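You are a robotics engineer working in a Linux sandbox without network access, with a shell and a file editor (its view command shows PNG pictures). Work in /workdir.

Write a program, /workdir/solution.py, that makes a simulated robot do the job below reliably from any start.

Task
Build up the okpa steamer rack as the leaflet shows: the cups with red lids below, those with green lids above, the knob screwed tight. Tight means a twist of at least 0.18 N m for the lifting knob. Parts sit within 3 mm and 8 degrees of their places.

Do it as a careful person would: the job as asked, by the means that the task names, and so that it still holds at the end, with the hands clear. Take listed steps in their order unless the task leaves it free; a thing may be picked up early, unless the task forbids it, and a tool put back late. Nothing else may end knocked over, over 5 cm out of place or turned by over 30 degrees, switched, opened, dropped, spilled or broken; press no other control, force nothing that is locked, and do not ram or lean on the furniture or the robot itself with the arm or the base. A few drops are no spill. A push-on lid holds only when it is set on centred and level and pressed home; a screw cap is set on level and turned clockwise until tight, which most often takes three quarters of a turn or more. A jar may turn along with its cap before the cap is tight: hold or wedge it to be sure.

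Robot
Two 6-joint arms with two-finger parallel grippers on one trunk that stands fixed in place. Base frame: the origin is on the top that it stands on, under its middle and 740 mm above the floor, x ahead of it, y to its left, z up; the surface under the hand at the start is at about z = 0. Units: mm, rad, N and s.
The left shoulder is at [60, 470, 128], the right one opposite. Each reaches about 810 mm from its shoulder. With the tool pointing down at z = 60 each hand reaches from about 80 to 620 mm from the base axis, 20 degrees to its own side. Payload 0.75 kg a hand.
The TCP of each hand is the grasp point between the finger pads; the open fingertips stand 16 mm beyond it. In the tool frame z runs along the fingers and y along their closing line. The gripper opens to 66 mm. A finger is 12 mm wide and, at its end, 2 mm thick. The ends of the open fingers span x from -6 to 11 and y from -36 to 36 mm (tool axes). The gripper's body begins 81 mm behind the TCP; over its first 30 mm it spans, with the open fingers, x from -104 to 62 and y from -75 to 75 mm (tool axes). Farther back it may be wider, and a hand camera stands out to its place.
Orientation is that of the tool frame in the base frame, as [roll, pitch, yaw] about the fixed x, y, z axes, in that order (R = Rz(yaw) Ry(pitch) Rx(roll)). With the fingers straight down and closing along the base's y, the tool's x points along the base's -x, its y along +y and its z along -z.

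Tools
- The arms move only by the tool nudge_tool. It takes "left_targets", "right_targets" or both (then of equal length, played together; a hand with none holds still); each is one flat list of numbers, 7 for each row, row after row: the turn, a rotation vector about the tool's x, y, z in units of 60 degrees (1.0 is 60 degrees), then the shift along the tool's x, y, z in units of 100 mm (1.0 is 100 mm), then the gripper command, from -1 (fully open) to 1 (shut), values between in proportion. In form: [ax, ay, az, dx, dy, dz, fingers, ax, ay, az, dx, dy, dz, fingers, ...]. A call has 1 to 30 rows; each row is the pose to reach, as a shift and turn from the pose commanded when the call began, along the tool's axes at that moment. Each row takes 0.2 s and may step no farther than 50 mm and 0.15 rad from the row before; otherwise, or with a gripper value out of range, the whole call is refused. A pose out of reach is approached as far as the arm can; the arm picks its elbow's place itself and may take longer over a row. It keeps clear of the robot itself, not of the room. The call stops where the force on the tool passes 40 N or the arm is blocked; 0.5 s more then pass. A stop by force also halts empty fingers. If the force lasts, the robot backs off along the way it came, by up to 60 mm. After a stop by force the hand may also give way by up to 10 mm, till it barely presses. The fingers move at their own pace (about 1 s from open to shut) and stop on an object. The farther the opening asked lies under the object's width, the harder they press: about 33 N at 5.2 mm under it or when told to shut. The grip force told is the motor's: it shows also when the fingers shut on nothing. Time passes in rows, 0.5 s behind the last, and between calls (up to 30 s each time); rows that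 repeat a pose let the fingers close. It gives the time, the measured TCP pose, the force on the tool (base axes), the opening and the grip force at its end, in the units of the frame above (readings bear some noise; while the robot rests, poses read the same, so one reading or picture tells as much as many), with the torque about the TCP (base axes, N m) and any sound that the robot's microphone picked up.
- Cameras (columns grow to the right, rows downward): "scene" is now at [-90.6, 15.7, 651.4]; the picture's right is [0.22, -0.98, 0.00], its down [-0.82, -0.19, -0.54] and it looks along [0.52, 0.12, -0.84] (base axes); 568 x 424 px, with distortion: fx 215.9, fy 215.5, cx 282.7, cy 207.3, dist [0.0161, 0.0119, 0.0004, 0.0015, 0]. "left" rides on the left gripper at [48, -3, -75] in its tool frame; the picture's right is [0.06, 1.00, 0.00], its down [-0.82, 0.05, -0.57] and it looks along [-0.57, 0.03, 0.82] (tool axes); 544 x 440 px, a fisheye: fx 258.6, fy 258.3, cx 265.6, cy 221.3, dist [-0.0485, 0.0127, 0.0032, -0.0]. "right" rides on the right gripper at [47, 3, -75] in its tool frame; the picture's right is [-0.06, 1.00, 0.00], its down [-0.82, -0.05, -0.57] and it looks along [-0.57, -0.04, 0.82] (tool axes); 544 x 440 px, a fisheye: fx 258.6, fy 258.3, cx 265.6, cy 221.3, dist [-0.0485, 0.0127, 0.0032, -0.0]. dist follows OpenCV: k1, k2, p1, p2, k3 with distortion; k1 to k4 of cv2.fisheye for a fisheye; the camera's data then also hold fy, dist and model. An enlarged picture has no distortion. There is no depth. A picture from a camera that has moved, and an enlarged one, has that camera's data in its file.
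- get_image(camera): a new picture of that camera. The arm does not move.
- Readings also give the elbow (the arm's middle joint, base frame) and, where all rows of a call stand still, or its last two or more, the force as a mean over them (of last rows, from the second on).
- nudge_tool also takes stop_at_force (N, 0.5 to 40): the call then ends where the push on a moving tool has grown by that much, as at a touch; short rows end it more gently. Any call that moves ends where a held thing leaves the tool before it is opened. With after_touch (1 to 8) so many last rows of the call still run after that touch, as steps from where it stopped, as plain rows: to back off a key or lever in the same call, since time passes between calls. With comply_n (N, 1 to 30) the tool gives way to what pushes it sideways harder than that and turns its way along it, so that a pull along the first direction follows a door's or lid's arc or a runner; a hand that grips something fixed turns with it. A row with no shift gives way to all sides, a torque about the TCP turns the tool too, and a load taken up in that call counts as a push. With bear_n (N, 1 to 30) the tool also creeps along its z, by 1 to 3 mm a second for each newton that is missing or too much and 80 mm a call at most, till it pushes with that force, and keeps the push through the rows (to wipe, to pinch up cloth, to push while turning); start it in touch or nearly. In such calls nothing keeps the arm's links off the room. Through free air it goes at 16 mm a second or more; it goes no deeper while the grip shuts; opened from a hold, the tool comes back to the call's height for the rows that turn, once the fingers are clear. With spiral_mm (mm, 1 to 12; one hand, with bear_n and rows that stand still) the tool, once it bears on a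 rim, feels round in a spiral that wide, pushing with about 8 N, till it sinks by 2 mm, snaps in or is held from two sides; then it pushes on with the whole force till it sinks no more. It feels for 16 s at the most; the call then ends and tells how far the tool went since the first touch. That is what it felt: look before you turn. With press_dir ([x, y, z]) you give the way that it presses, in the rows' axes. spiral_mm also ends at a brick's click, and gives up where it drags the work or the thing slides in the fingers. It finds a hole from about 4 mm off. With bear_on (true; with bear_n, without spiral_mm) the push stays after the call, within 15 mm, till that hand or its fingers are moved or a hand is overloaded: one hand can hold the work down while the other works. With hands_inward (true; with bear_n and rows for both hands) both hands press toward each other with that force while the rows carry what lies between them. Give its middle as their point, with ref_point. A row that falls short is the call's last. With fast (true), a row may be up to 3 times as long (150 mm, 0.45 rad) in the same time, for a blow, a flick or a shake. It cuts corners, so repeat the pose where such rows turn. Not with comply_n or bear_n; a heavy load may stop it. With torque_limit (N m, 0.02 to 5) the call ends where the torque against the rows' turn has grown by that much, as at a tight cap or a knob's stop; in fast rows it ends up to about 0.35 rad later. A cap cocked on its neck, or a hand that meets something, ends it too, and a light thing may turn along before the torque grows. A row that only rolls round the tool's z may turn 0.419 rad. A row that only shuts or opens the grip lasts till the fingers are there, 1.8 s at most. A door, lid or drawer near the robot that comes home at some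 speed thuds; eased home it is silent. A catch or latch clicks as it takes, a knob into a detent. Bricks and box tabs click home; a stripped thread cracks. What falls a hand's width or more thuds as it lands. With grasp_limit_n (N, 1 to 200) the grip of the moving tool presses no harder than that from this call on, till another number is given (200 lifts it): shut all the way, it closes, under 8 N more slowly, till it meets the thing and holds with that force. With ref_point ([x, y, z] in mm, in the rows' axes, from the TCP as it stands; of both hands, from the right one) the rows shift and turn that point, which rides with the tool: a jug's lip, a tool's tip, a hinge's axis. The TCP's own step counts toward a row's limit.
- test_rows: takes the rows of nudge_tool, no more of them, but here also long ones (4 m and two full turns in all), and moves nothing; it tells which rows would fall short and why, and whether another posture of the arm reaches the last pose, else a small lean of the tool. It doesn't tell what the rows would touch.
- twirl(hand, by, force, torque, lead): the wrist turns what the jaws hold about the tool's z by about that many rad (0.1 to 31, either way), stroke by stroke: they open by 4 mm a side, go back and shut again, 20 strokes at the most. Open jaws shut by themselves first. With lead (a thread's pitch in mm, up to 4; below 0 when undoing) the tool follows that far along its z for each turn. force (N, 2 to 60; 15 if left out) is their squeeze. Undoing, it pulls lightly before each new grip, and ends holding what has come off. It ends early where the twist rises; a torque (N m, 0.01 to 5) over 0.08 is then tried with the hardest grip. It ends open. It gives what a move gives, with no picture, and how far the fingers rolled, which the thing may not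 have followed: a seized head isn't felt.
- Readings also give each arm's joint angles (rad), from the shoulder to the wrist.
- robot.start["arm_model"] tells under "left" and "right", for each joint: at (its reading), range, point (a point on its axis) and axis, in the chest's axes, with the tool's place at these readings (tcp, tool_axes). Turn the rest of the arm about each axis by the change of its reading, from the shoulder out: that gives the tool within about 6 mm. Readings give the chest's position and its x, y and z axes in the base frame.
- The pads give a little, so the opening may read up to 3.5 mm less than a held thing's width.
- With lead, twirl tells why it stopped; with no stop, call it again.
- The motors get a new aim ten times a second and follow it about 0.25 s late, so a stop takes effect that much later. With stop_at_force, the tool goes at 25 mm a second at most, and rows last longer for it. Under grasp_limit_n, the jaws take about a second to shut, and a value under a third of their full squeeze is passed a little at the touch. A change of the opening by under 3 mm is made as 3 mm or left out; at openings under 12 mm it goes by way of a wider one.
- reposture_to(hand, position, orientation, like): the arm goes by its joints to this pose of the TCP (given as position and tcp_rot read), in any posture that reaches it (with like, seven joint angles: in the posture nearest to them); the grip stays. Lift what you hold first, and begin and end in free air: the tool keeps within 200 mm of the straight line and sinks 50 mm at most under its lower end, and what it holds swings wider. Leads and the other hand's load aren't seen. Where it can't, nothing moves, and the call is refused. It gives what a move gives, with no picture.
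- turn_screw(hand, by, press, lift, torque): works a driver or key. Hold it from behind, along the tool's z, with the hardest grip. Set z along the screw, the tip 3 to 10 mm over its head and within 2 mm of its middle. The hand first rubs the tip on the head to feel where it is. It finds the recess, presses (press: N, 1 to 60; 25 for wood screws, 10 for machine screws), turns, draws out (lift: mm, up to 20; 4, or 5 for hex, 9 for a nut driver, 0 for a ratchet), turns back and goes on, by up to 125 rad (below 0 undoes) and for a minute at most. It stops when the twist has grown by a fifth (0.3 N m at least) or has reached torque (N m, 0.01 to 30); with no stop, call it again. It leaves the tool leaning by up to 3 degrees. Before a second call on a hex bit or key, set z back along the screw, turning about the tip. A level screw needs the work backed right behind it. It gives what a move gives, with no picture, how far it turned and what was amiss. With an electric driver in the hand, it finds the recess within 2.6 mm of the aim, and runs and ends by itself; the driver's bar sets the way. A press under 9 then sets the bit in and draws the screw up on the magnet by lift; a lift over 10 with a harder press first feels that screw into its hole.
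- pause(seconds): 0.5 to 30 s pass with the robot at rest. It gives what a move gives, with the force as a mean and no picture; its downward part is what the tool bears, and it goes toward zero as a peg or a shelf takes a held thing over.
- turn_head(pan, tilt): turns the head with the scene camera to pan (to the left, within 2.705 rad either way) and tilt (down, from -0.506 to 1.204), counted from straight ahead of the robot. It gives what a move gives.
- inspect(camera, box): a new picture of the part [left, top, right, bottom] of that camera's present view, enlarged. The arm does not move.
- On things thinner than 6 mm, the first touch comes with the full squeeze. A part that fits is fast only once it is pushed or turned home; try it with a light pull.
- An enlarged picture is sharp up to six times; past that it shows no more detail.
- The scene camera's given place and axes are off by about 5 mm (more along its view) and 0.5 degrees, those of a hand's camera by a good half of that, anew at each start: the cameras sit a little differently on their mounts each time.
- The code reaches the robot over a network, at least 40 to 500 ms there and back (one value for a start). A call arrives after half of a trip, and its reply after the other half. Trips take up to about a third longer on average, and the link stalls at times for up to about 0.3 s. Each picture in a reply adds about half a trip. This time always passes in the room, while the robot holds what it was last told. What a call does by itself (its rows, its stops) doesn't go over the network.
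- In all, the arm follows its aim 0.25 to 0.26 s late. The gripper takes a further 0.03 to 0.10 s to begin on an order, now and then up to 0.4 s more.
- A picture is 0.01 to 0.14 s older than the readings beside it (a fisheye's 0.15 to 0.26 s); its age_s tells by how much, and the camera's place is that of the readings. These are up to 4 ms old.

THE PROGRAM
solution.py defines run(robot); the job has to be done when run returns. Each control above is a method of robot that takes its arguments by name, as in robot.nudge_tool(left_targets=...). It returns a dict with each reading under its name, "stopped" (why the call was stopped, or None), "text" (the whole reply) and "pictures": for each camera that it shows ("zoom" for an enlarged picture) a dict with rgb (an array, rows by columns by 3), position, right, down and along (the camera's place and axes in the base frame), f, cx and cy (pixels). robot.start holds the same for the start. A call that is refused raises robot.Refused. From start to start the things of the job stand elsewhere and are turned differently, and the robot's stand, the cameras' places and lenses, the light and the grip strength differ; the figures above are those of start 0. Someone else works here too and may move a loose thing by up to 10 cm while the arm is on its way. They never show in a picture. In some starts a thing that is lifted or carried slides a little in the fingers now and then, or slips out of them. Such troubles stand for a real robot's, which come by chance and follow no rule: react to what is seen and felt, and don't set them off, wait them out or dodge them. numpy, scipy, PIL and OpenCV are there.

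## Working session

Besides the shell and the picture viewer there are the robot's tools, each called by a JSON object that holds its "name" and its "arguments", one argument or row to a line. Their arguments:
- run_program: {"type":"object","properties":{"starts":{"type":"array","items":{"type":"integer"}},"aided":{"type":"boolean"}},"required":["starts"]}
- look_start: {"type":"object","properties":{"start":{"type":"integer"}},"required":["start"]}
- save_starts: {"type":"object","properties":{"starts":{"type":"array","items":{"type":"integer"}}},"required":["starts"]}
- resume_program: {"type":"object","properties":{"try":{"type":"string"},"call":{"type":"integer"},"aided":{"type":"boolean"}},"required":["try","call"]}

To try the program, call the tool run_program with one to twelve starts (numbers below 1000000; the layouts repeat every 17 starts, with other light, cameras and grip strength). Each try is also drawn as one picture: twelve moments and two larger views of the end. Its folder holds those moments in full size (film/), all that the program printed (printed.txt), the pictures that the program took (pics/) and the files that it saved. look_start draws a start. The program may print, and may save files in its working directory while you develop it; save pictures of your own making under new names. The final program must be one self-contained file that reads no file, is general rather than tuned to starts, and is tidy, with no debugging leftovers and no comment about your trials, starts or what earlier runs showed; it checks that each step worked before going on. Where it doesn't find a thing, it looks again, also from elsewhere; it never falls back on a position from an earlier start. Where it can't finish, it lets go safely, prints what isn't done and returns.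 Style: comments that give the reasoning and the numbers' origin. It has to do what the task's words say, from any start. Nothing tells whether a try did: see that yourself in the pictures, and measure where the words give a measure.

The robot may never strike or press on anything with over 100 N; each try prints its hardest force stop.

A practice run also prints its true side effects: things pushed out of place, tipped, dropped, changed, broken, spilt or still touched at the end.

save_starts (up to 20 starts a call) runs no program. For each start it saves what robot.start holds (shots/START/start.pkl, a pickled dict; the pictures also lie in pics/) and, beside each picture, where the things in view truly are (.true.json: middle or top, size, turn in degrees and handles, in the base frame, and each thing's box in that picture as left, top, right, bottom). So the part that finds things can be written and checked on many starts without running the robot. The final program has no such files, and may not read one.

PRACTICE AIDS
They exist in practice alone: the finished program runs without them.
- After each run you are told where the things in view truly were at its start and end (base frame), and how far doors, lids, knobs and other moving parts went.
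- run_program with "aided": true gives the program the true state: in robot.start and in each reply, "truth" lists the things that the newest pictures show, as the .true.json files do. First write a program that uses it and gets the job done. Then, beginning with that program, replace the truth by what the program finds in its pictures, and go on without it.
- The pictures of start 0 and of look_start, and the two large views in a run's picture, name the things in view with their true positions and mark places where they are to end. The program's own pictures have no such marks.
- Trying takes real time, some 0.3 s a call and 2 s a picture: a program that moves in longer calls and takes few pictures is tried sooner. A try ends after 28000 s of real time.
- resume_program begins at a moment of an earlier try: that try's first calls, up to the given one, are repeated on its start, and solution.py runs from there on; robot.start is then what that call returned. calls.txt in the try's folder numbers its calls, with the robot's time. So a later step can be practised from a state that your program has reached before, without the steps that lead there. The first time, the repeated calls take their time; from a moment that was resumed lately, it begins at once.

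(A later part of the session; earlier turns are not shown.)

```bash
cd /workdir && cat src/f_plan.py
```

```text
# ---------------------------------------------------------------- planning

# How a part is held: its seats, the width read there, the opening to come and go with, and the squeeze.
# A seat is a height on the part's axis, how far the TCP stays behind that, and the tool's leans against the axis
# in degrees; the best come first. The tier needs a lean, so that the rod passes the gripper's body.
# A lying part needs a steep one, so that it can be stood up; an upturned one is first laid on its side.
# The leans in SPARE only serve to get a fallen part out of a tight spot.
# Thin cups give in a grip, so they get about half of the full squeeze.
Hold = namedtuple('Hold', 'seats width opening force')
STEEP = (55, 65, 75, 90)
LEANS = (0, 15, -15, 30, -30, 45, -45, *STEEP)
SPARE = (180, 155, -155, 110, -105, -90, -75, -60)
CUP_HOLD = Hold([(49, 0, LEANS), (52, 0, LEANS), (47, 6, STEEP), (32, 10, (135, -123)), (36, 8, SPARE)], 55.5, OPEN, 18)
HOLDS = {'tier': Hold([(22, 0, (40, 45, 35, 50, 55))], 23.1, 46, 200),
         'red cup': CUP_HOLD,
         'green cup': CUP_HOLD,
         'sleeve': Hold([(30, 0, LEANS), (22, 10, LEANS)], 25.3, 46, 200),
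         'knob': Hold([(22, 0, LEANS), (18, 8, (*LEANS, 50)), (10, 8, (140, -130)), (12, 8, SPARE)], 34, 58, 200)}
Move = namedtuple('Move', 'cost arm thing start grip goals')
SPINS = np.arange(24) * 15 * DEG
EASY = 11               # a move that costs less has a good 5 mm of room, and no joint near its end
REACH = 590.0           # from shoulder to wrist, where 600 is the arm stretched out


def stretch(arm, q):
    return 2 * FOREARM * np.cos((q[..., 2] + arm.errors[2] - ELBOW_SET) / 2)


def clearance(pieces, obstacles, floor):
    """For pieces at many poses, the least distance to the floor and the obstacles, up to 30 mm.

    Only fingers and parts are placed to the millimetre; all else counts as 5 mm thicker.
    """
    least = np.full(len(pieces[0].pose), 30.0)
    for piece in pieces:
        skin = piece.shape.skin
        slack = 0 if piece.kind or piece.shape in FINGER else 5
        middle = place(piece.pose, skin.mean(0, keepdims=True))[:, 0]
        bound = norm(skin - skin.mean(0), axis=1).max() + slack
        least = np.minimum(least, (piece.pose[:, 2, :3] @ skin.T).min(1) + piece.pose[:, 2, 3] - floor - slack)
        for obstacle in obstacles:
            near = (obstacle.distance(middle) - bound < least) & (least > 0)
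            if near.any():
                points = place(inv(obstacle.pose) @ piece.pose[near], skin)
                least[near] = np.minimum(least[near], obstacle.shape.distance(points).min(1) - slack)
    return least


def grips_for(kind):
    """The tool's poses in a part's frame, by hold and by spin about the part's axis; and what each hold costs."""
    grips, costs = [], []
    for rank, (height, back, leans) in enumerate(HOLDS[kind].seats):
        grips += [pose(height * Z) @ about(Y, -lean * DEG) @ DOWN @ pose(-back * Z) for lean in leans]
        costs += [2 * rank + .3 * i + 2 * (lean > 60) for i, lean in enumerate(leans)]
    if kind == 'knob':      # lying, it can also be taken by its ends, which lets the fingers lean across its axis
        grips += [pose(SHAPES[kind].height / 2 * Z, side * np.pi / 2 * X) @ pose(-6 * Z) for side in (1, -1)]
        costs += [6, 6]
    return about(Z, SPINS) @ np.array(grips)[:, None], np.array(costs)


def width_in(thing, grip):
    """The opening to expect on a part in this grip; the pads give by about 1 mm."""
    return thing.shape.height - 1 if abs(grip[2, 1]) > .7 else HOLDS[thing.kind].width


def off_rod(room, at):
    return norm((at - room.rack[0].pose)[:2, 3])


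def on_rod(room, at):
    return off_rod(room, at) < 20


def rise_for(room, at):
    """How far a part goes straight up from that pose, or down to it: clear of the stud if it is on the rod."""
    return room.rack[0].pose[2, 3] + STUD_TOP + 22 - at[2, 3] if on_rod(room, at) else LIFT


def hand_costs(room, arm, thing, at, grips, least=3, extra=()):
    """What each grip costs with the part at that pose, the straight way up from it included; and its readings."""
    tools = at @ grips
    lowest = 6 * (20 < off_rod(room, at) < 65)      # by a cup's hole, the fingertips may come down on the plate
    q = arm.joints(np.array([backed(tools, height) for height in np.linspace(lowest, rise_for(room, at), 5)]))
    spare = np.minimum(q - JOINT_RANGE[0], JOINT_RANGE[1] - q).min((0, -1))
    far = stretch(arm, q).max(0)
    bend = q[..., 4].min(0)     # a straight wrist whirls round at the smallest correction
    slant = abs(tools[..., 2, 1])       # the fingers must close about level, to pass down either side of the part
    fine = (spare > .2) & (far < REACH) & (bend > .25) & (slant < .55) & (tools[..., 2, 2] < -.3)
    fingers, body = np.full((2, *fine.shape), -np.inf)
    if fine.any():
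        floor = min(place(at, thing.shape.skin)[:, 2].min(), BOARD)
        pieces = arm.pieces(q[:, fine].reshape(-1, 6), HOLDS[thing.kind].opening)
        others = [other for other in (*room.things, *room.fixtures(), *extra) if other is not thing]
        fingers[fine], body[fine] = (clearance(some, others, floor).reshape(5, -1).min(0)
                                     for some in (pieces[:4], pieces[4:]))
    cost = (30 * np.exp(-fingers / 2.3) + 12 * np.exp(-body / 6) + 4 * ramp(slant, .1, .55)
            + 3 * ramp(far, 535, REACH) + 2 * ramp(-bend, -.7, -.25) + ramp(-spare, -.6, -.2))
    return np.where(np.minimum(fingers, body) > least, cost, np.inf), np.nan_to_num(q[0])


def may_spin(room, thing, goal, angles):
    """By which angles a part may end up spun against its goal: any, but for a tier's square hole on the rod."""
    return (abs(wrap(angles, np.pi / 2)) < .01) | (thing.kind != 'tier' or not on_rod(room, goal))


def framings(thing, at):
    """Poses that are the same to a part as at. A round one is spun till its y is level, as the fingers must close."""
    if thing.kind == 'tier':
        return [at]
    ends = [at, at @ pose(SLEEVE * Z, np.pi * X)] if thing.kind == 'sleeve' else [at]       # either end may be its top
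    return [m @ about(Z, np.arctan2(-m[2, 1], -m[2, 0])) for m in ends if len(ends) == 1 or m[2, 2] > -.5]


def plan_moves(room, thing, start, goals, whim=0):
    """The ways to take a part from start to each of the goals, the best first. whim shuffles the choice of grips."""
    grips, hold_costs = grips_for(thing.kind)
    moves = []
    for arm, start in itertools.product(room.arms, framings(thing, start)):
        take, q_take = hand_costs(room, arm, thing, start, grips)
        take += hold_costs[:, None] + whim * np.random.default_rng(whim).random(take.shape)
        holds = np.flatnonzero(np.isfinite(take).any(1))
        allowed = functools.cache(lambda hold, spin: arm.may_reach(start @ grips[hold, spin]))
        for goal in goals if len(holds) else ():
            put, q_put = hand_costs(room, arm, thing, goal, grips[holds])
            swing = abs(q_put[:, :, None] - q_take[holds, None]).sum(-1)
            cost = put[:, :, None] + take[holds, None] + .3 * swing
            cost = np.where(may_spin(room, thing, goal, SPINS[:, None] - SPINS), cost, np.inf).min(1)
            for i, spin in sorted(np.argwhere(np.isfinite(cost)), key=lambda index: cost[tuple(index)]):
                if allowed(holds[i], spin):
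                    moves.append(Move(cost[i, spin], arm, thing, start, grips[holds[i], spin], [goal]))
                    break
    return sorted(moves, key=lambda move: move.cost)


def rests(room, thing, any_way=False):
    """Poses for setting a part down on the bare table: upright, or also upturned and lying in all directions."""
    lying = [(ways_to_lie(thing.kind)[-1][0], direction) for direction in SPINS[::3]]
    ways = [(0, 0), (np.pi, 0), *lying] if any_way else [(0, 0)]
    spots = room.free_spots()[:14] if thing.kind != 'tier' else []
    return [pose((*spot, 0)) @ resting(thing.shape, *way) for spot in spots for way in ways]


def costs_at(room, thing, at):
    """For each arm and hold, what it costs to take a part from that pose or to put it there: half of a move."""
    grips, hold_costs = grips_for(thing.kind)
    costs = [[hand_costs(room, arm, thing, m, grips)[0].min(1) + hold_costs / 2 for arm in room.arms]
             for m in framings(thing, at)]
    return np.min(costs, axis=0).ravel()


def plan_aside(room, thing, onward, limit, whim):
    """A move of a part to the bare table, from where one or two more take it to one of the poses onward; or None.

    No move may cost more than limit. An upright part stays upright unless there is no other way.
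    """
    here = costs_at(room, thing, thing.pose)
    there = np.min([costs_at(room, thing, at) for at in onward] or [np.inf], axis=0)
    if max(here.min(), there.min()) >= limit:
        return None
    for any_way in (False, True) if limit == np.inf or tilt(thing.pose) > .5 else (False,):
        stops = rests(room, thing, any_way)
        costs = np.array([*(costs_at(room, thing, at) for at in stops), here, there])
        steps = (costs[:, None] + costs).min(2)         # from each pose to each, by the best hold that suits both
        steps[steps >= limit] = np.inf
        total = steps[-2] + np.minimum(steps[-1], (steps + steps[-1]).min(1) + EASY)
        for i in sorted(np.flatnonzero(np.isfinite(total[:-2])), key=total.take):
            for move in plan_moves(room, thing, thing.pose, [stops[i]], whim):
                return move
    return None


def hemmed_in(room):
    """The parts beside the rack that would be much harder to take once the next tier and its cups are on."""
    tier = room.places()[0]
    ghost = column(*tier[:2, 3], 0, tier[2, 3] + 25, SHAPES['tier'].radius)
    for thing in room.loose_parts():
        if thing.kind != 'tier' and ghost.distance(thing.middle)[0] < 110:
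            grips, hold_costs = grips_for(thing.kind)
            now, later = (min((hand_costs(room, arm, thing, start, grips, extra=extra)[0] + hold_costs[:, None]).min()
                              for arm in room.arms for start in framings(thing, thing.pose)) for extra in ([], [ghost]))
            if later > now + 5:
                yield thing


def plan_next(room, whim):
    """The next move: a part straight to its place, or to where it is easier to take, or a part out of the way."""
    places, parts = room.places(), room.loose_parts(room.next_kind())
    direct = [move._replace(goals=places)
              for thing in parts for move in plan_moves(room, thing, thing.pose, places, whim)]
    neighbours = [other for other in room.loose_parts()
                  if any(other is not thing and other.distance(thing.skin).min() < 30 for thing in parts)]

    def aside(things, limit):
        return (plan_aside(room, thing, rests(room, thing)[:3], limit, whim) for thing in things)

    def choices():
        if room.next_kind() == 'tier':
            yield from aside(hemmed_in(room), np.inf)
        for limit in (EASY + whim, np.inf):
            yield min((move for move in direct if move.cost < limit), key=lambda move: move.cost, default=None)
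            yield from (plan_aside(room, thing, places, limit, whim) for thing in parts)
            yield from aside(neighbours, limit)
        yield from aside(parts, np.inf)

    for move in choices():
        if move:
            return move
    raise Trouble(f'no grip takes the {room.next_kind()} anywhere')


def plan_put(room, arm, goals):
    """The best end pose for the part that the arm holds, as it sits in the fingers now; or None."""
    options = []
    for goal in goals:
        cost, q = hand_costs(room, arm, arm.load, goal, about(Z, SPINS) @ arm.grip, least=.1)
        cost = np.where(may_spin(room, arm.load, goal, SPINS), cost + .3 * abs(q - arm.q).sum(1), np.inf)
        options.append((cost.min(), goal @ about(Z, SPINS[cost.argmin()])))
    cost, goal = min(options, key=lambda option: option[0], default=(np.inf, None))
    return goal if np.isfinite(cost) else None


def way_to(room, arm, q):
    """The room to spare on the best way from here to q, and its readings. Where need be, it bulges up and in."""
    obstacles = [thing for thing in room.things if thing is not arm.load] + room.fixtures()
    ways = []
    for lift, tuck in [(0, 0)] + list(itertools.product((4, 8, 13, 20, 30), (0, .8, 1.6))):
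        bulge = lift * DEG * np.array([0, -1, tuck, 0, 0, 0])
        path = np.vstack([arm.q, arm.arc(q, bulge, stride=12)])
        pieces = arm.pieces(path, max(arm.width, arm.opening))
        if arm.load:
            pieces.append(Thing(arm.load.shape, arm.tool(path) @ inv(arm.grip), arm.load.kind))
        # The floor is at the cups' height: one may have been moved under the way unseen.
        free = clearance(pieces, obstacles, BOARD + 51)
        # The way needs 20 mm, except near an end that has less itself.
        steps = np.arange(len(path))
        spare = (free - np.minimum(np.minimum(free[0] + 2 * steps, max(free[-1], 3) + 2 * steps[::-1]) - 3, 20)).min()
        ways.append((spare, bulge))
        if spare >= 0:
            break
    spare, bulge = max(ways, key=lambda way: way[0])
    return spare, arm.arc(q, bulge)
```

```bash
cd /workdir && cat src/c_vision.py
```

```text
# ------------------------------------------------------------------ vision

# A thing's visible edge points in space and in the picture, and what share of all its edges they are.
Outline = namedtuple('Outline', 'points uv normals colours rough shown')


class View:
    """A picture with its camera's pose, and the pieces of the robot that were in the way."""

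    def __init__(self, picture, at, blockers=()):
        self.rgb, self.pose, self.blockers = picture['rgb'], at, list(blockers)
        self.focal = np.array([picture['f'], picture.get('fy', picture['f'])])
        self.centre = np.array([picture['cx'], picture['cy']])
        self.model, self.dist = picture.get('model'), picture.get('dist')
        smooth = cv2.GaussianBlur(self.rgb.astype(np.float32), (0, 0), .7)
        self.tone = 20 * np.sqrt(smooth + 10)       # evens out the grain between dark and bright
        # Shares of the brightness don't depend on the light. Red minus green reads
        # 0.47 on a red lid, -0.31 on a green one and under 0.1 on all else.
        r, g, b = np.moveaxis(smooth, -1, 0)
        total = r + g + b + 30
        warm = (r - g) / total
        self.colours = {RED: ramp(warm, .15, .35), GREEN: ramp(-warm, .08, .24), DARK: -1.5 * np.log(total)}
        self.fields = {}

    def pixels(self, points):
        p = place(inv(self.pose), points)
        if self.model == 'fisheye':
            off = np.hypot(p[..., 0], p[..., 1]) + 1e-9
            angle = np.arctan2(off, p[..., 2])
            u = p[..., :2] * (angle * np.polyval([*self.dist[::-1], 1], angle ** 2) / off)[..., None]
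        else:
            u = p[..., :2] / np.maximum(p[..., 2:], 1)
            if self.model:
                k1, k2, p1, p2, k3 = self.dist
                x, y, rr = u[..., 0], u[..., 1], (u ** 2).sum(-1)
                u = u * np.polyval([k3, k2, k1, 1], rr)[..., None] + np.stack(
                    [2 * p1 * x * y + p2 * (rr + 2 * x * x), 2 * p2 * x * y + p1 * (rr + 2 * y * y)], -1)
        return u * self.focal + self.centre

    def covers(self, uv):
        inside = ((uv > 3) & (uv < np.array(self.rgb.shape[1::-1]) - 4)).all(-1)
        if self.model == 'fisheye':     # its picture is round
            inside &= norm(uv - self.centre, axis=-1) < .48 * self.rgb.shape[1]
        return inside

    def outline(self, thing, others=None):
        """The thing's visible edges. Without others, only its own body counts as hiding them."""
        eye = self.pose[:3, 3]
        own = inv(thing.pose)
        points, tangents, inward, colours, rough = thing.shape.edges(place(own, eye)[0])
        keep = np.flatnonzero(~thing.shape.hides(points, place(own, eye)[0]))
        uv = self.pixels(place(thing.pose, points))
        # Points that crowd within 3 pixels tell no more than one does.
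        keep = keep[np.unique(uv[keep] // 3 @ (1, 1e4), return_index=True)[1]]
        whole = max(len(keep), 1)
        if others is not None:
            keep = keep[self.covers(uv[keep])]
            for other in (*others, *self.blockers):
                if other is not thing and len(keep):
                    back = inv(other.pose)
                    keep = keep[~other.shape.hides(place(back @ thing.pose, points[keep]), place(back, eye)[0])]
        points, uv = points[keep], uv[keep]
        along, inward = (self.pixels(place(thing.pose, points + .1 * d[keep])) - uv for d in (tangents, inward))
        normals = unit(along)[:, ::-1] * (1, -1)
        normals[(inward * normals).sum(1) > 0] *= -1
        return Outline(place(thing.pose, points), uv, normals, colours[keep], rough[keep], len(keep) / whole)

    def crossings(self, uv, normals, colours, span):
        """Offsets and weights of the four best edges within span pixels along each normal."""
        steps = np.arange(-span - 3, span + 3.1, .5)
        along = normals[:, None, ::-1] * (1, -1)

        def profile(image, aside):
            grid = (uv[:, None] + steps[:, None] * normals[:, None] + aside * along).astype(np.float32)
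            return cv2.remap(image, grid, None, cv2.INTER_CUBIC, borderMode=cv2.BORDER_REPLICATE)

        tone = np.mean([profile(self.tone, aside) for aside in (-1.5, 0, 1.5)], axis=0)
        slope = norm(tone[:, 2:] - tone[:, :-2], axis=2)
        left, mid, right = slope[:, 4:-6], slope[:, 5:-5], slope[:, 6:-4]
        # The grain makes slopes of about 2; stronger edges count more, up to a point.
        weights = ((mid >= left) & (mid > right)) * np.sqrt(ramp(mid, 2.5, 20))
        offsets = steps[6:-6] + .25 * (left - right) / np.minimum(left - 2 * mid + right, -1e-6)
        for colour in set(colours) & set(self.colours):
            share = profile(self.colours[colour], 0)[colours == colour]
            weights[colours == colour] *= ramp(share[:, :-12] - share[:, 12:], .1, .5)
        best = np.argsort(-weights, axis=1)[:, :4]
        return np.take_along_axis(offsets, best, 1), np.take_along_axis(weights, best, 1)

    def match(self, things, others):
        """How much edge there is right under the things' outlines."""
        total = 0.0
        for outline in (self.outline(thing, others) for thing in things):
            if outline.shown:
                offsets, weights = self.crossings(*outline[1:4], 3)
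                total += (weights * np.exp(-.5 * (offsets / .7) ** 2)).max(1).sum()
        return total

    def field(self, colour):
        """The edges' directions as vectors of length up to 1; with doubled angles where their sign is unknown."""
        if colour not in self.fields:
            image = self.colours.get(colour, self.tone)
            gx, gy = (cv2.Sobel(image, cv2.CV_32F, *order) / 8 for order in ((1, 0), (0, 1)))
            if colour in self.colours:
                field = -np.dstack([gx, gy]) / np.sqrt(gx * gx + gy * gy + .06 ** 2)[..., None]
            else:
                xx, xy, yy = (cv2.GaussianBlur((a * b).sum(2), (0, 0), .8) for a, b in ((gx, gx), (gx, gy), (gy, gy)))
                field = np.dstack([xx - yy, 2 * xy]) / (xx + yy + 3 ** 2)[..., None]
            self.fields[colour] = cv2.GaussianBlur(field, (0, 0), .6)
        return self.fields[colour]

    def slide(self, uv, normals, colours, span):
        """Slides an outline over the picture by up to span pixels: the best score (up to 1) and its shift."""
        if len(uv) == 0:
            return 0.0, np.zeros(2)
        uv = np.rint(uv).astype(int)
        corner, size = uv.min(0), np.ptp(uv, axis=0) + 1
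        doubled = np.c_[normals[:, 0] ** 2 - normals[:, 1] ** 2, 2 * normals.prod(1)]
        colours = np.maximum(colours, WHITE)        # the edges without a sign share one field
        scores = 0
        for colour in set(colours):
            these = colours == colour
            stencil = np.zeros((size[1], size[0], 2), np.float32)
            np.add.at(stencil, tuple((uv - corner)[these].T[::-1]), (doubled if colour == WHITE else normals)[these])
            patch = cv2.warpAffine(self.field(colour), np.c_[np.eye(2), span - corner], (size + 2 * span).tolist(),
                                   flags=cv2.INTER_NEAREST)
            scores = scores + cv2.matchTemplate(patch, stencil, cv2.TM_CCORR)
        v, u = np.unravel_index(scores.argmax(), scores.shape)
        return scores[v, u] / len(uv), np.array([u, v]) - span


class Freedom:
    """Lets some things and views move together in a fit, by about spread: shift and turn in the axes of pivot."""

    def __init__(self, members, pivot, spread):
        self.members, self.pivot, self.spread = members, pivot, np.array(spread, float)


def alone(thing, shift, turn, rise=None, spin=None):
    """The freedom of a single thing in world axes; rise and spin are for z where they differ."""
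    rise, spin = shift if rise is None else rise, turn if spin is None else spin
    return Freedom([thing], pose(thing.middle), [shift, shift, rise, turn, turn, spin])


def fit(views, things, freedoms, others=(), span=8):
    """Moves what is free until the things' outlines lie on the edges in the views.

    Each outline point is drawn to the edges near it, at first to all within span
    pixels and at last only to those within one. Returns the covariance of the
    freedoms and leaves each thing's support and shown share with it.
    """
    spread = np.concatenate([f.spread for f in freedoms])
    used = np.zeros(len(spread))            # in units of spread, so the prior is the identity
    knowledge = np.eye(len(spread))
    for reach in [span] + [s for s in (12, 8, 5, 3) if s < span] + [3]:
        slopes, offsets, weights, slack, owners = [], [], [], [], []
        for thing in things:
            thing.support = thing.shown = 0.0
            for view in views:
                points, uv, normals, colours, rough, shown = view.outline(thing, (*things, *others))
                if len(points) == 0:
                    continue
                thing.shown = max(thing.shown, shown)
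                pull = np.stack([((view.pixels(points + .01 * axis) - uv) * normals).sum(1) / .01
                                 for axis in (X, Y, Z)], 1)
                slopes.append(np.hstack([
                    ((thing in f.members) - (view in f.members)) * part @ f.pivot[:3, :3]
                    for f in freedoms for part in (pull, np.cross(points - f.pivot[:3, 3], pull))]) * spread)
                offset, weight = view.crossings(uv, normals, colours, reach)
                offsets.append(offset)
                weights.append(weight)
                slack.append((rough * norm(pull, axis=1))[:, None])
                owners += [thing] * len(points)
        if not owners:
            break
        slopes, offsets, weights, slack = map(np.vstack, (slopes, offsets, weights, slack))
        step = np.zeros(len(spread))
        for blur in np.geomspace(reach / 2, max(reach / 6, .7), 10):
            blur = np.hypot(blur, slack)
            near = weights * np.exp(-.5 * ((offsets - (slopes @ step)[:, None]) / blur) ** 2)
            near /= (near.sum(1, keepdims=True) + .15) * (2 * blur) ** 2     # 0.15: the edge may be missing
            knowledge = slopes.T @ (slopes * near.sum(1)[:, None]) + np.eye(len(spread))
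            step = np.linalg.solve(knowledge, slopes.T @ (near * offsets).sum(1) - used)
        used += step
        for f, change in zip(freedoms, (step * spread).reshape(-1, 6)):
            change = f.pivot @ pose(change[:3], change[3:]) @ inv(f.pivot)
            for member in f.members:
                member.pose = change @ member.pose
        matched = ((abs(offsets - (slopes @ step)[:, None]) < 1 + 1.5 * slack) * ramp(weights, 0, .5)).max(1)
        for thing in set(owners):
            thing.support = matched[[owner is thing for owner in owners]].mean()
    return inv(knowledge) * np.outer(spread, spread)


def refit(views, thing, freedoms, others, guesses=()):
    """Seeks a poorly fitting thing at the guessed poses, and farther round. Tells whether it was moved.

    freedoms(spread) gives the ways in which it may move. With more room an outline
    may settle on other edges, so the farther place has to fit clearly better.
    """
    first = best = dict(vars(thing))
    score = thing.support
    wide, = freedoms(4)
    steps = np.diag(wide.spread * (1.5, 1.5, 1.5, 2, 2, 2))[wide.spread > (3, 3, 3, 5 * DEG, 5 * DEG, 5 * DEG)]
    around = [wide.pivot @ pose(step[:3], step[3:]) @ inv(wide.pivot) @ thing.pose for step in (*steps, *-steps)]
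    for handicap, start, spread in [(.06, thing.pose, 4)] + [(.12, start, 2) for start in (*guesses, *around)]:
        if score < 1 - handicap:
            thing.pose = start
            fit(views, [thing], freedoms(spread), others, 16)
            if thing.support - handicap > score and thing.shown > .7 * first['shown']:
                best, score = dict(vars(thing)), thing.support - handicap
    vars(thing).update(best)
    return best is not first


def locate(view, things):
    """Finds a hand camera's pose from known things, though it be 10 degrees off. Returns its covariance, or None."""
    start, tries = view.pose, []
    for roll in np.array([-4, 0, 4]) * DEG:
        view.pose = start @ about(Z, roll)
        outlines = [view.outline(thing, things)[1:4] for thing in things]
        uv, normals, colours = map(np.concatenate, zip(*outlines))
        middle = norm(uv - view.centre, axis=1) < 220       # here a turn of the camera only shifts the picture
        score, shift = view.slide(uv[middle], normals[middle], colours[middle], 45)
        tries.append((score, view.pose @ pose(turn=np.r_[shift[1], -shift[0], 0] / view.focal[0])))
    view.pose = max(tries, key=lambda pair: pair[0])[1]
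    for span in (20, 5):
        covariance = fit([view], things, [Freedom([view], pose(view.pose[:3, 3]), [12] * 3 + [3 * DEG] * 3)], span=span)
    shown = sum(thing.shown for thing in things)
    return covariance if shown > 1.5 and sum(thing.support * thing.shown for thing in things) > .7 * shown else None


TABLE = np.array([[-60, -640], [640, 760]])     # the part of the table that is searched: all that the arms reach
GRAIN = 1.25                                    # mm of table per pixel of a plan view


def plan_view(views):
    """Joins views taken from one point into one that looks straight down; level circles stay circles in it."""
    eye = views[0].pose[:3, 3]
    rows, columns = ((TABLE[1] - TABLE[0]) / GRAIN).astype(int)
    v, u = np.mgrid[:rows, :columns]
    ground = np.dstack([TABLE[1, 0] - GRAIN * v, TABLE[1, 1] - GRAIN * u, 0 * u])
    total, weight = np.zeros((rows, columns, 3)), np.full((rows, columns, 1), 1e-9)
    for view in views:
        uv = view.pixels(ground)
        margin = np.minimum(uv, np.array(view.rgb.shape[1::-1]) - uv).min(2)
        share = (view.covers(uv) * ramp(margin, 0, 30))[..., None]       # feathered, so seams make no edges
        total += share * cv2.remap(view.rgb, uv.astype(np.float32), None, cv2.INTER_CUBIC)
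        weight += share
    at = pose(eye)
    at[:3, :3] = np.array([-Y, -X, -Z]).T
    cy, cx = (TABLE[1] - eye[:2]) / GRAIN
    return View({'rgb': total / weight, 'f': eye[2] / GRAIN, 'cx': cx, 'cy': cy}, at, views[0].blockers)


def resting(shape, lean, direction):
    """A part's pose on the table, its middle over the origin and its axis leaning toward direction."""
    m = about(Z, direction) @ about(Y, lean) @ pose(-shape.height / 2 * Z)
    return lifted(m, -place(m, shape.skin)[:, 2].min())


def ways_to_lie(kind):
    """Pairs of lean and direction. A tapered cup lies at 75 degrees; a tier repeats every quarter turn."""
    if kind == 'stand':
        return [(0, 0)]
    if kind == 'tier':
        return [(0, a) for a in np.arange(0, 90, 7.5) * DEG]
    if 'cup' in kind:
        return [(0, 0), (np.pi, 0)] + [(75 * DEG, a) for a in np.arange(0, 360, 15) * DEG]
    return [(0, 0)] + [(np.pi / 2, a) for a in np.arange(0, 180, 15) * DEG]


def align(view, thing, span, others=None):
    """Shifts a thing over the table, by up to span mm, to where its outline fits best. Returns the score."""
    _, uv, normals, colours, _, shown = view.outline(thing, others)
    per_mm = (view.pixels(thing.middle + np.array([X, Y])) - view.pixels(thing.middle[None])).T
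    score, shift = view.slide(uv, normals, colours, int(min(span * norm(per_mm, 2), 150)))
    thing.pose = pose((*np.linalg.lstsq(per_mm, shift, rcond=.05)[0], 0)) @ thing.pose
    return score * ramp(shown, 0, .6)


def on_floor(view, thing, floor, others):
    """A part's pose if it rests at that height: within 20 mm of where it was, it is shifted to fit the view."""
    probe = Thing(thing.shape, lifted(thing.pose, floor - thing.skin[:, 2].min()))
    align(view, probe, 20, [other for other in others if other is not thing])
    return probe.pose


def bore_score(views, end, others):
    """How well the knob's bore shows in its face at the pose end, or NaN if no view is good enough to tell."""
    scores = []
    for view in views:
        _, uv, normals, colours, _, shown = view.outline(Thing(BORE, end), others)
        # Seen at under 30 degrees, the face mirrors the room and its rim crowds the bore.
        if shown > .9 and unit((view.pose - end)[:3, 3]) @ end[:3, 2] > .5:
            scores.append(view.slide(uv, normals, colours, 5)[0])
    return max(scores, default=np.nan)


def turn_over(views, thing, others):
    """The knob's outline is alike both ways up, so its pose is reversed if its ends belie it. Tells whether it was."""
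    if thing.kind != 'knob':
        return False
    top, bottom = thing.pose @ pose(thing.shape.height * Z), thing.pose @ about(X, np.pi)
    # The bore scores over 0.9, the plain top under 0.35.
    wrong = bore_score(views, top, others) > .7 or bore_score(views, bottom, others) < .4
    if wrong:
        thing.pose = top @ about(X, np.pi)
    return wrong


def guess(view, kind, floor, spot, span, ways, others=None):
    """Tries a part lying in some ways at the height floor, within span mm of spot: the best score and its part."""
    found = []
    for lean, direction in ways:
        thing = Thing(SHAPES[kind], pose((*spot[:2], floor)) @ resting(SHAPES[kind], lean, direction), kind)
        found.append((align(view, thing, span, others) - .04 * (lean > 0), thing))      # in doubt it stands
    return max(found, key=lambda pair: pair[0])


def peaks(plan, depth, least, apart, height=0):
    """The deepest spots in a map of depths over a plan view, so far apart, as places at that height."""
    eye, spots = plan.pose[:3, 3], []
    while depth.max() > least:
        v, u = np.unravel_index(depth.argmax(), depth.shape)
        spots.append(eye[:2] - ((u, v) - plan.centre)[::-1] * (eye[2] - height) / plan.focal[0])
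        cv2.circle(depth, (int(u), int(v)), int(apart / GRAIN), 0, -1)
    return spots


def depth_in(mask):
    return GRAIN * cv2.distanceTransform(mask.astype(np.uint8), cv2.DIST_L2, 3)


def spots_for(plan, kind, floor):
    """Where to look for a part, how far round each place, and lying in which ways."""
    span = 110 if SHAPES[kind].radius > 50 else 50
    everywhere = itertools.product(*(np.arange(low + span, high, 2 * span) for low, high in TABLE.T))
    if 'cup' not in kind:
        return [(spot, span, ways_to_lie(kind)) for spot in everywhere]
    lids = plan.colours[RED if 'red' in kind else GREEN] > .5       # they give a cup away, unless it is upturned
    lids = peaks(plan, depth_in(lids), 3, 35, floor + 35)           # a lid seen edge on is still 11 mm wide
    return [(spot, 40, ways_to_lie(kind)) for spot in lids] + [(spot, span, [(np.pi, 0)]) for spot in everywhere]
```

```bash
cd /workdir && cat src/a_geometry.py src/b_shapes.py
```

```text
"""Builds up the okpa steamer rack: tier, red cups, sleeve, tier, green cups, knob.

The arms are too soft and their readings too far off to work blind, so all
places come from pictures, by fitting the parts' outlines to the edges seen:

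1. The scene camera finds the parts. Its frame, levelled to the table, is the world.
2. Each hand looks at those parts from several postures, which calibrates its arm.
3. Each part is measured again before it is gripped, once more in the fingers
   over its place, and a last time after it is let go.

Units are mm, rad, N and s. A pose is a 4 x 4 matrix. A part's own frame lies
in the middle of its underside, with z up its axis.
"""
import functools
import itertools
from collections import namedtuple

import cv2
import numpy as np
from numpy.linalg import inv, norm
from scipy.optimize import least_squares
from scipy.spatial import ConvexHull
from scipy.spatial.transform import Rotation

DEG = np.pi / 180
X, Y, Z = np.eye(3)


class Trouble(Exception):
    """A step did not work; the text says what was seen or felt."""


# ---------------------------------------------------------------- geometry

def pose(at=(0, 0, 0), turn=(0, 0, 0)):
    """Poses from places and rotation vectors; leading dimensions broadcast."""
    at, turn = np.broadcast_arrays(np.asarray(at, float), np.asarray(turn, float))
    m = np.zeros(at.shape[:-1] + (4, 4))
    m[..., :3, :3] = Rotation.from_rotvec(turn.reshape(-1, 3).copy()).as_matrix().reshape(at.shape + (3,))
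    m[..., :3, 3] = at
    m[..., 3, 3] = 1
    return m


def about(axis, angle):
    return pose(turn=np.multiply.outer(angle, axis))


def lifted(m, height):
    return pose(height * Z) @ m


def backed(tool, height):
    """As lifted; but fingers that close on a slant come and go square to it, or one would hit the part."""
    closing = tool[..., :3, 1]
    up = Z - closing * np.where(abs(closing[..., 2:]) > .15, closing[..., 2:], 0)
    return pose(height * up / np.maximum(up[..., 2:], .1)) @ tool


def place(m, points):
    """Points of the frame m, in the frame that m is given in."""
    return points @ np.swapaxes(m[..., :3, :3], -1, -2) + m[..., None, :3, 3]


def gap(a, b):
    """Shift and turn (six numbers, world axes) that take pose a to pose b."""
    return np.r_[b[:3, 3] - a[:3, 3], Rotation.from_matrix(b[:3, :3] @ a[:3, :3].T).as_rotvec()]


def moved(m, step):
    """The inverse of gap: moved(a, gap(a, b)) is b."""
    return pose(m[:3, 3] + step[:3], step[3:]) @ pose(-m[:3, 3]) @ m


def heading(m):
    return np.arctan2(m[1, 0], m[0, 0])


def tilt(m):
    return np.arccos(np.clip(m[2, 2], -1, 1))


def unit(v):
    return v / (norm(v, axis=-1, keepdims=True) + 1e-12)


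def wrap(angle, period=2 * np.pi):
    return (angle + period / 2) % period - period / 2


def ramp(value, low, high):
    return np.clip((value - low) / (high - low), 0, 1)


# ------------------------------------------------------------------ shapes

# What lies on the inner side of an edge. The last three tell an outline from the
# shadows and parallel edges near it; the others mirror too much to be relied on.
METAL, YELLOW, WHITE, DARK, RED, GREEN = range(6)


def ring(radius, z, x=0.0, y=0.0):
    """Points and tangents of a level circle."""
    count = int(12 * np.sqrt(radius))
    a = (np.arange(count) + .5) * 2 * np.pi / count
    out = np.c_[np.cos(a), np.sin(a), 0 * a]
    return radius * out + (x, y, z), np.cross(Z, out)


def line(a, b):
    """Points and tangents of a straight edge."""
    a, b = np.array(a, float), np.array(b, float)
    count = int(2.6 * np.sqrt(norm(b - a)))
    share = (np.arange(count)[:, None] + .5) / count
    return a + share * (b - a), np.tile(unit(b - a), (count, 1))


class Shape:
    """A turned part, as the cameras see it and as it stands in the way.

    profiles: runs of (radius, z, colour of the face that follows), drawn upward.
    marks: further edges. solids: further cones (z0, r0, z1, r1, holes).
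    plate: radius, thickness and holes (x, y, radius) of a disc at its foot.
    rough: how far the true outline may stray from this one; ribs: how much farther at its widest.
    """

    def __init__(self, profiles, marks=(), solids=(), plate=None, rough=.1, ribs=0.0):
        self.marks, self.rough, self.ribs = [(p, t, 0 * p) for p, t in marks], rough, ribs
        self.faces = [(a, b) for run in profiles for a, b in zip(run, run[1:]) if b[1] > a[1]]
        self.cones = [(a[1], a[0], b[1], b[0], ()) for a, b in self.faces] + list(solids)
        if plate:
            radius, top, holes = plate
            self.cones.append((0, radius, top, radius, holes))
            for outward, (x, y, r) in [(1, (0, 0, radius))] + [(-1, hole) for hole in holes]:
                points, tangents = ring(r, top, x, y)
                self.marks.append((points, tangents, outward * np.cross(tangents, Z)))
        self.height = max(c[2] for c in self.cones)
        self.radius = max(max(c[1], c[3]) for c in self.cones)
        rims = []
        for run in profiles:
            for before, (r, z, colour), after in zip(run, run[1:], run[2:]):
                points, tangents = ring(r, z)
                out = np.cross(tangents, Z)
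                back, on = (unit((v[0] - r) * out + (v[1] - z) * Z) for v in (before, after))
                rims.append((points, tangents, back, on, np.tile([before[2], colour], (len(out), 1))))
        self.rims = [np.concatenate(column) for column in zip(*rims)]
        self.skin = np.vstack([ring(r, z)[0][::3] for z0, r0, z1, r1, _ in self.cones
                               for r, z in ((r0, z0), (r1, z1))])

    def edges(self, eye):
        """Points, tangents, inward directions, colours and roughness of the edges that show from eye."""
        points, tangents, back, on, colours = self.rims
        sight = unit(eye - points)
        facing = np.c_[(np.cross(back, tangents) * sight).sum(1), (np.cross(tangents, on) * sight).sum(1)] > 0
        # A top that is seen at under 30 degrees mirrors the room, whatever its colour.
        colours = np.where(((on[:, 2] == 0) & facing[:, 1] & (abs(sight[:, 2]) < .5))[:, None], METAL, colours)
        # A crease within one colour is too faint to use, except on metal.
        shows = facing.any(1) & ~(facing.all(1) & (colours[:, 0] == colours[:, 1]) & (colours[:, 0] != METAL))
        seen = np.where(facing, colours, -1)
        inward = np.where(seen[:, :1] >= seen[:, 1:], back, on)
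        found = [(points[shows], tangents[shows], inward[shows], seen.max(1)[shows])]
        for (r0, z0, colour), (r1, z1, _) in self.faces:
            grazing = (r0 + (r1 - r0) * (eye[2] - z0) / (z1 - z0)) / (norm(eye[:2]) + 1e-9)
            if z1 - z0 > 3 and abs(grazing) < 1:
                for side in (-1, 1):
                    a = np.arctan2(eye[1], eye[0]) + side * np.arccos(grazing)
                    out = np.array([np.cos(a), np.sin(a), 0])
                    p, t = line(r0 * out + z0 * Z, r1 * out + z1 * Z)
                    found.append((p, t, 0 * p - out, np.full(len(p), colour)))
        found = [(*edge, self.rough + self.ribs * (norm(edge[0][:, :2], axis=1) > self.radius - .1)) for edge in found]
        # Where a plate's wall shows, its bevel and its lower edge crowd round the upper one.
        found += [(p, t, t, np.full(len(p), METAL), self.rough + .7 * ramp((wall * unit(eye - p)).sum(1), 0, .2))
                  for p, t, wall in self.marks]
        return [np.concatenate(column) for column in zip(*found)]

    def hides(self, points, eye):
        """Which points the part hides from eye. It is shrunk by 0.3 mm, so as to keep its own outline."""
        ray = unit(eye - points)
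        rise = np.where(abs(ray[:, 2]) < 1e-6, 1e-6, ray[:, 2])
        hidden = np.zeros(len(points), bool)
        for z0, r0, z1, r1, holes in self.cones:
            ends = np.sort((np.array([[z0 + .1], [z1 - .1]]) - points[:, 2]) / rise, axis=0)
            ends = np.clip(ends, .3, norm(eye - points, axis=1))
            slope = (r1 - r0) / (z1 - z0)
            wide, widens = r0 - .3 + slope * (points[:, 2] - z0), slope * rise
            a = (ray[:, :2] ** 2).sum(1) - widens ** 2
            b = (points[:, :2] * ray[:, :2]).sum(1) - wide * widens
            for t in (*ends, np.clip(-b / np.maximum(a, 1e-9), *ends)):
                at = points[:, :2] + t[:, None] * ray[:, :2]
                inside = (ends[1] > ends[0]) & (norm(at, axis=1) < wide + t * widens)
                for x, y, r in holes:
                    inside &= norm(at - (x, y), axis=1) > r + .3
                hidden |= inside
        return hidden

    def distance(self, points):
        """How far points lie outside the part, holes counted as filled."""
        r, z = np.hypot(points[..., 0], points[..., 1]), points[..., 2]
        least = np.inf
        for z0, r0, z1, r1, _ in self.cones:
            side, end = r - np.interp(z, (z0, z1), (r0, r1)), np.maximum(z0 - z, z - z1)
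            outside = np.hypot(np.maximum(side, 0), np.maximum(end, 0))
            least = np.minimum(least, outside + np.minimum(np.maximum(side, end), 0))
        return least


class Block:
    """A convex piece of the robot, given by its two ends (z, x from, x to, y from, y to)."""

    def __init__(self, *ends, spacing=8):
        ends = np.array(ends, float)
        size = np.ptp(ends[:, 1:3]), np.ptp(ends[:, 3:]), np.ptp(ends[:, 0])
        grid = np.array(list(itertools.product(*(np.linspace(0, 1, int(s / spacing) + 2) for s in size))))
        u, v, w = grid[(grid % 1 == 0).any(1)].T
        z, x0, x1, y0, y1 = (ends[0] + np.outer(w, ends[1] - ends[0])).T
        self.skin = np.c_[x0 + u * (x1 - x0), y0 + v * (y1 - y0), z]
        self.planes = np.unique(ConvexHull(self.skin).equations.round(5), axis=0)

    def hides(self, points, eye):
        """As Shape.hides, but grown by 1.5 mm, so that the piece's own outline isn't taken for a part's."""
        normals, offsets = self.planes[:, :3], self.planes[:, 3] - 1.5
        at_eye = normals @ eye + offsets
        if at_eye.max() < 10:       # the camera's own housing
            return np.zeros(len(points), bool)
        at_point = points @ normals.T + offsets
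        crossing = at_point / (at_point - at_eye + 1e-9)
        enters = np.where(at_eye < at_point, crossing, 0).max(1)
        leaves = np.where(at_eye >= at_point, crossing, 1).min(1)
        return np.maximum(enters, 0) < np.minimum(leaves, 1)


class Thing:
    """A shape at a pose."""

    def __init__(self, shape, at, kind=None):
        self.shape, self.pose, self.kind = shape, at, kind
        self.shown = 0.0        # in the last fit: the share of its outline that was in view
        self.support = 0.0      # and the share of that which lay on edges
        self.origin = at        # where it was last taken from
        self.carrier = None     # once it is in the rack: what holds it, a tier or the stand
        self.seat = None        # and its pose in the frame of that

    @property
    def middle(self):
        return self.pose[:3, 3] + self.pose[:3, 2] * self.shape.height / 2

    @property
    def skin(self):
        return place(self.pose, self.shape.skin)

    def distance(self, points):
        return self.shape.distance(place(inv(self.pose), points))


# The parts' sizes, as fitted to their outlines in enlarged pictures.
PLATE, HUB, SLEEVE, COLLAR, STUD_TOP = 2.6, 30.0, 40.0, 44.4, 158.7
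ROD_TOP = COLLAR + HUB + SLEEVE + HUB       # where the knob ends up
THREAD_TOP = 150.4                          # down to here the knob slides over the stud
SQUARE_TOP = 138.0                          # above this the rod tapers
CUP_SHOULDER = 29.5                         # a cup hangs in its hole by this step
BOARD = 9.0                                 # the wooden boards that parts may stand on
HOLES = [(58.8 * np.cos(a), 58.8 * np.sin(a), 25.1) for a in np.array([45, 135, 225, 315]) * DEG]
SQUARE = np.array([(1, 1), (-1, 1), (-1, -1), (1, -1)])


def cup_shape(lid):
    return Shape([[(0, .5, YELLOW), (20.1, .5, YELLOW), (24.9, CUP_SHOULDER, WHITE), (27.5, CUP_SHOULDER, WHITE),
                   (27.75, 40.8, lid), (28.05, 50.5, lid), (27.05, 51.5, lid), (0, 51.5, lid)]], rough=.2)


SHAPES = {
    'stand': Shape([[(11.85, 4.8, METAL), (11.85, COLLAR, METAL), (0, COLLAR, METAL)],
                    [(2.85, ROD_TOP, METAL), (2.85, STUD_TOP - 1, METAL), (2, STUD_TOP, METAL)]],
                   marks=[line((*5 * c, COLLAR), (*5 * c, SQUARE_TOP)) for c in SQUARE],
                   solids=[(COLLAR, 5.2, 141, 5.2, ())], plate=(89.68, 4.8, ())),
    'tier': Shape([[(11.9, PLATE, METAL), (11.9, HUB, METAL), (0, HUB, METAL)]],
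                  marks=[line((*4.9 * SQUARE[i - 1], HUB), (*4.9 * SQUARE[i], HUB)) for i in range(4)],
                  plate=(93.8, PLATE, HOLES)),
    'red cup': cup_shape(RED),
    'green cup': cup_shape(GREEN),
    'sleeve': Shape([[(0, 0, METAL), (13, 0, METAL), (13, SLEEVE, METAL), (0, SLEEVE, METAL)]],
                    marks=[ring(7, 0), ring(7, SLEEVE)]),
    'knob': Shape([[(r, z, DARK) for r, z in ((0, 0), (16.5, 0), (17.5, 3.5), (17.5, 24.3), (15, 28), (0, 28))]],
                  rough=.15, ribs=.5),      # ten ribs stand out to a radius of 18
}
BORE = Shape([[(0, 0, DARK), (3, 0, DARK), (3, .2, DARK), (0, .2, DARK)]])      # the black hole in the knob's underside


def column(x, y, z, height, radius, narrowing=0):
    profile = [(0, 0, METAL), (radius, 0, METAL), (radius - narrowing, height, METAL), (0, height, METAL)]
    return Thing(Shape([profile]), pose((x, y, z)))


# What the arms keep clear of besides the parts, with margins round what the pictures show of it.
# Wide columns stand for flat faces.
FIXTURES = [column(0, 0, 0, 30, 50), column(0, 0, 0, 700, 30),      # the robot's trunk
            column(9540, 0, 0, 270, 9000, 80),                      # the table's far side, where the leaflet leans back
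            column(300, -9590, 0, 2000, 9000)]                      # the wall on the right
FOOT = [column(0, 0, 0, 87, 107), column(0, 0, 0, 170, 58)]         # an arm's; test_rows counts its plate that high
```

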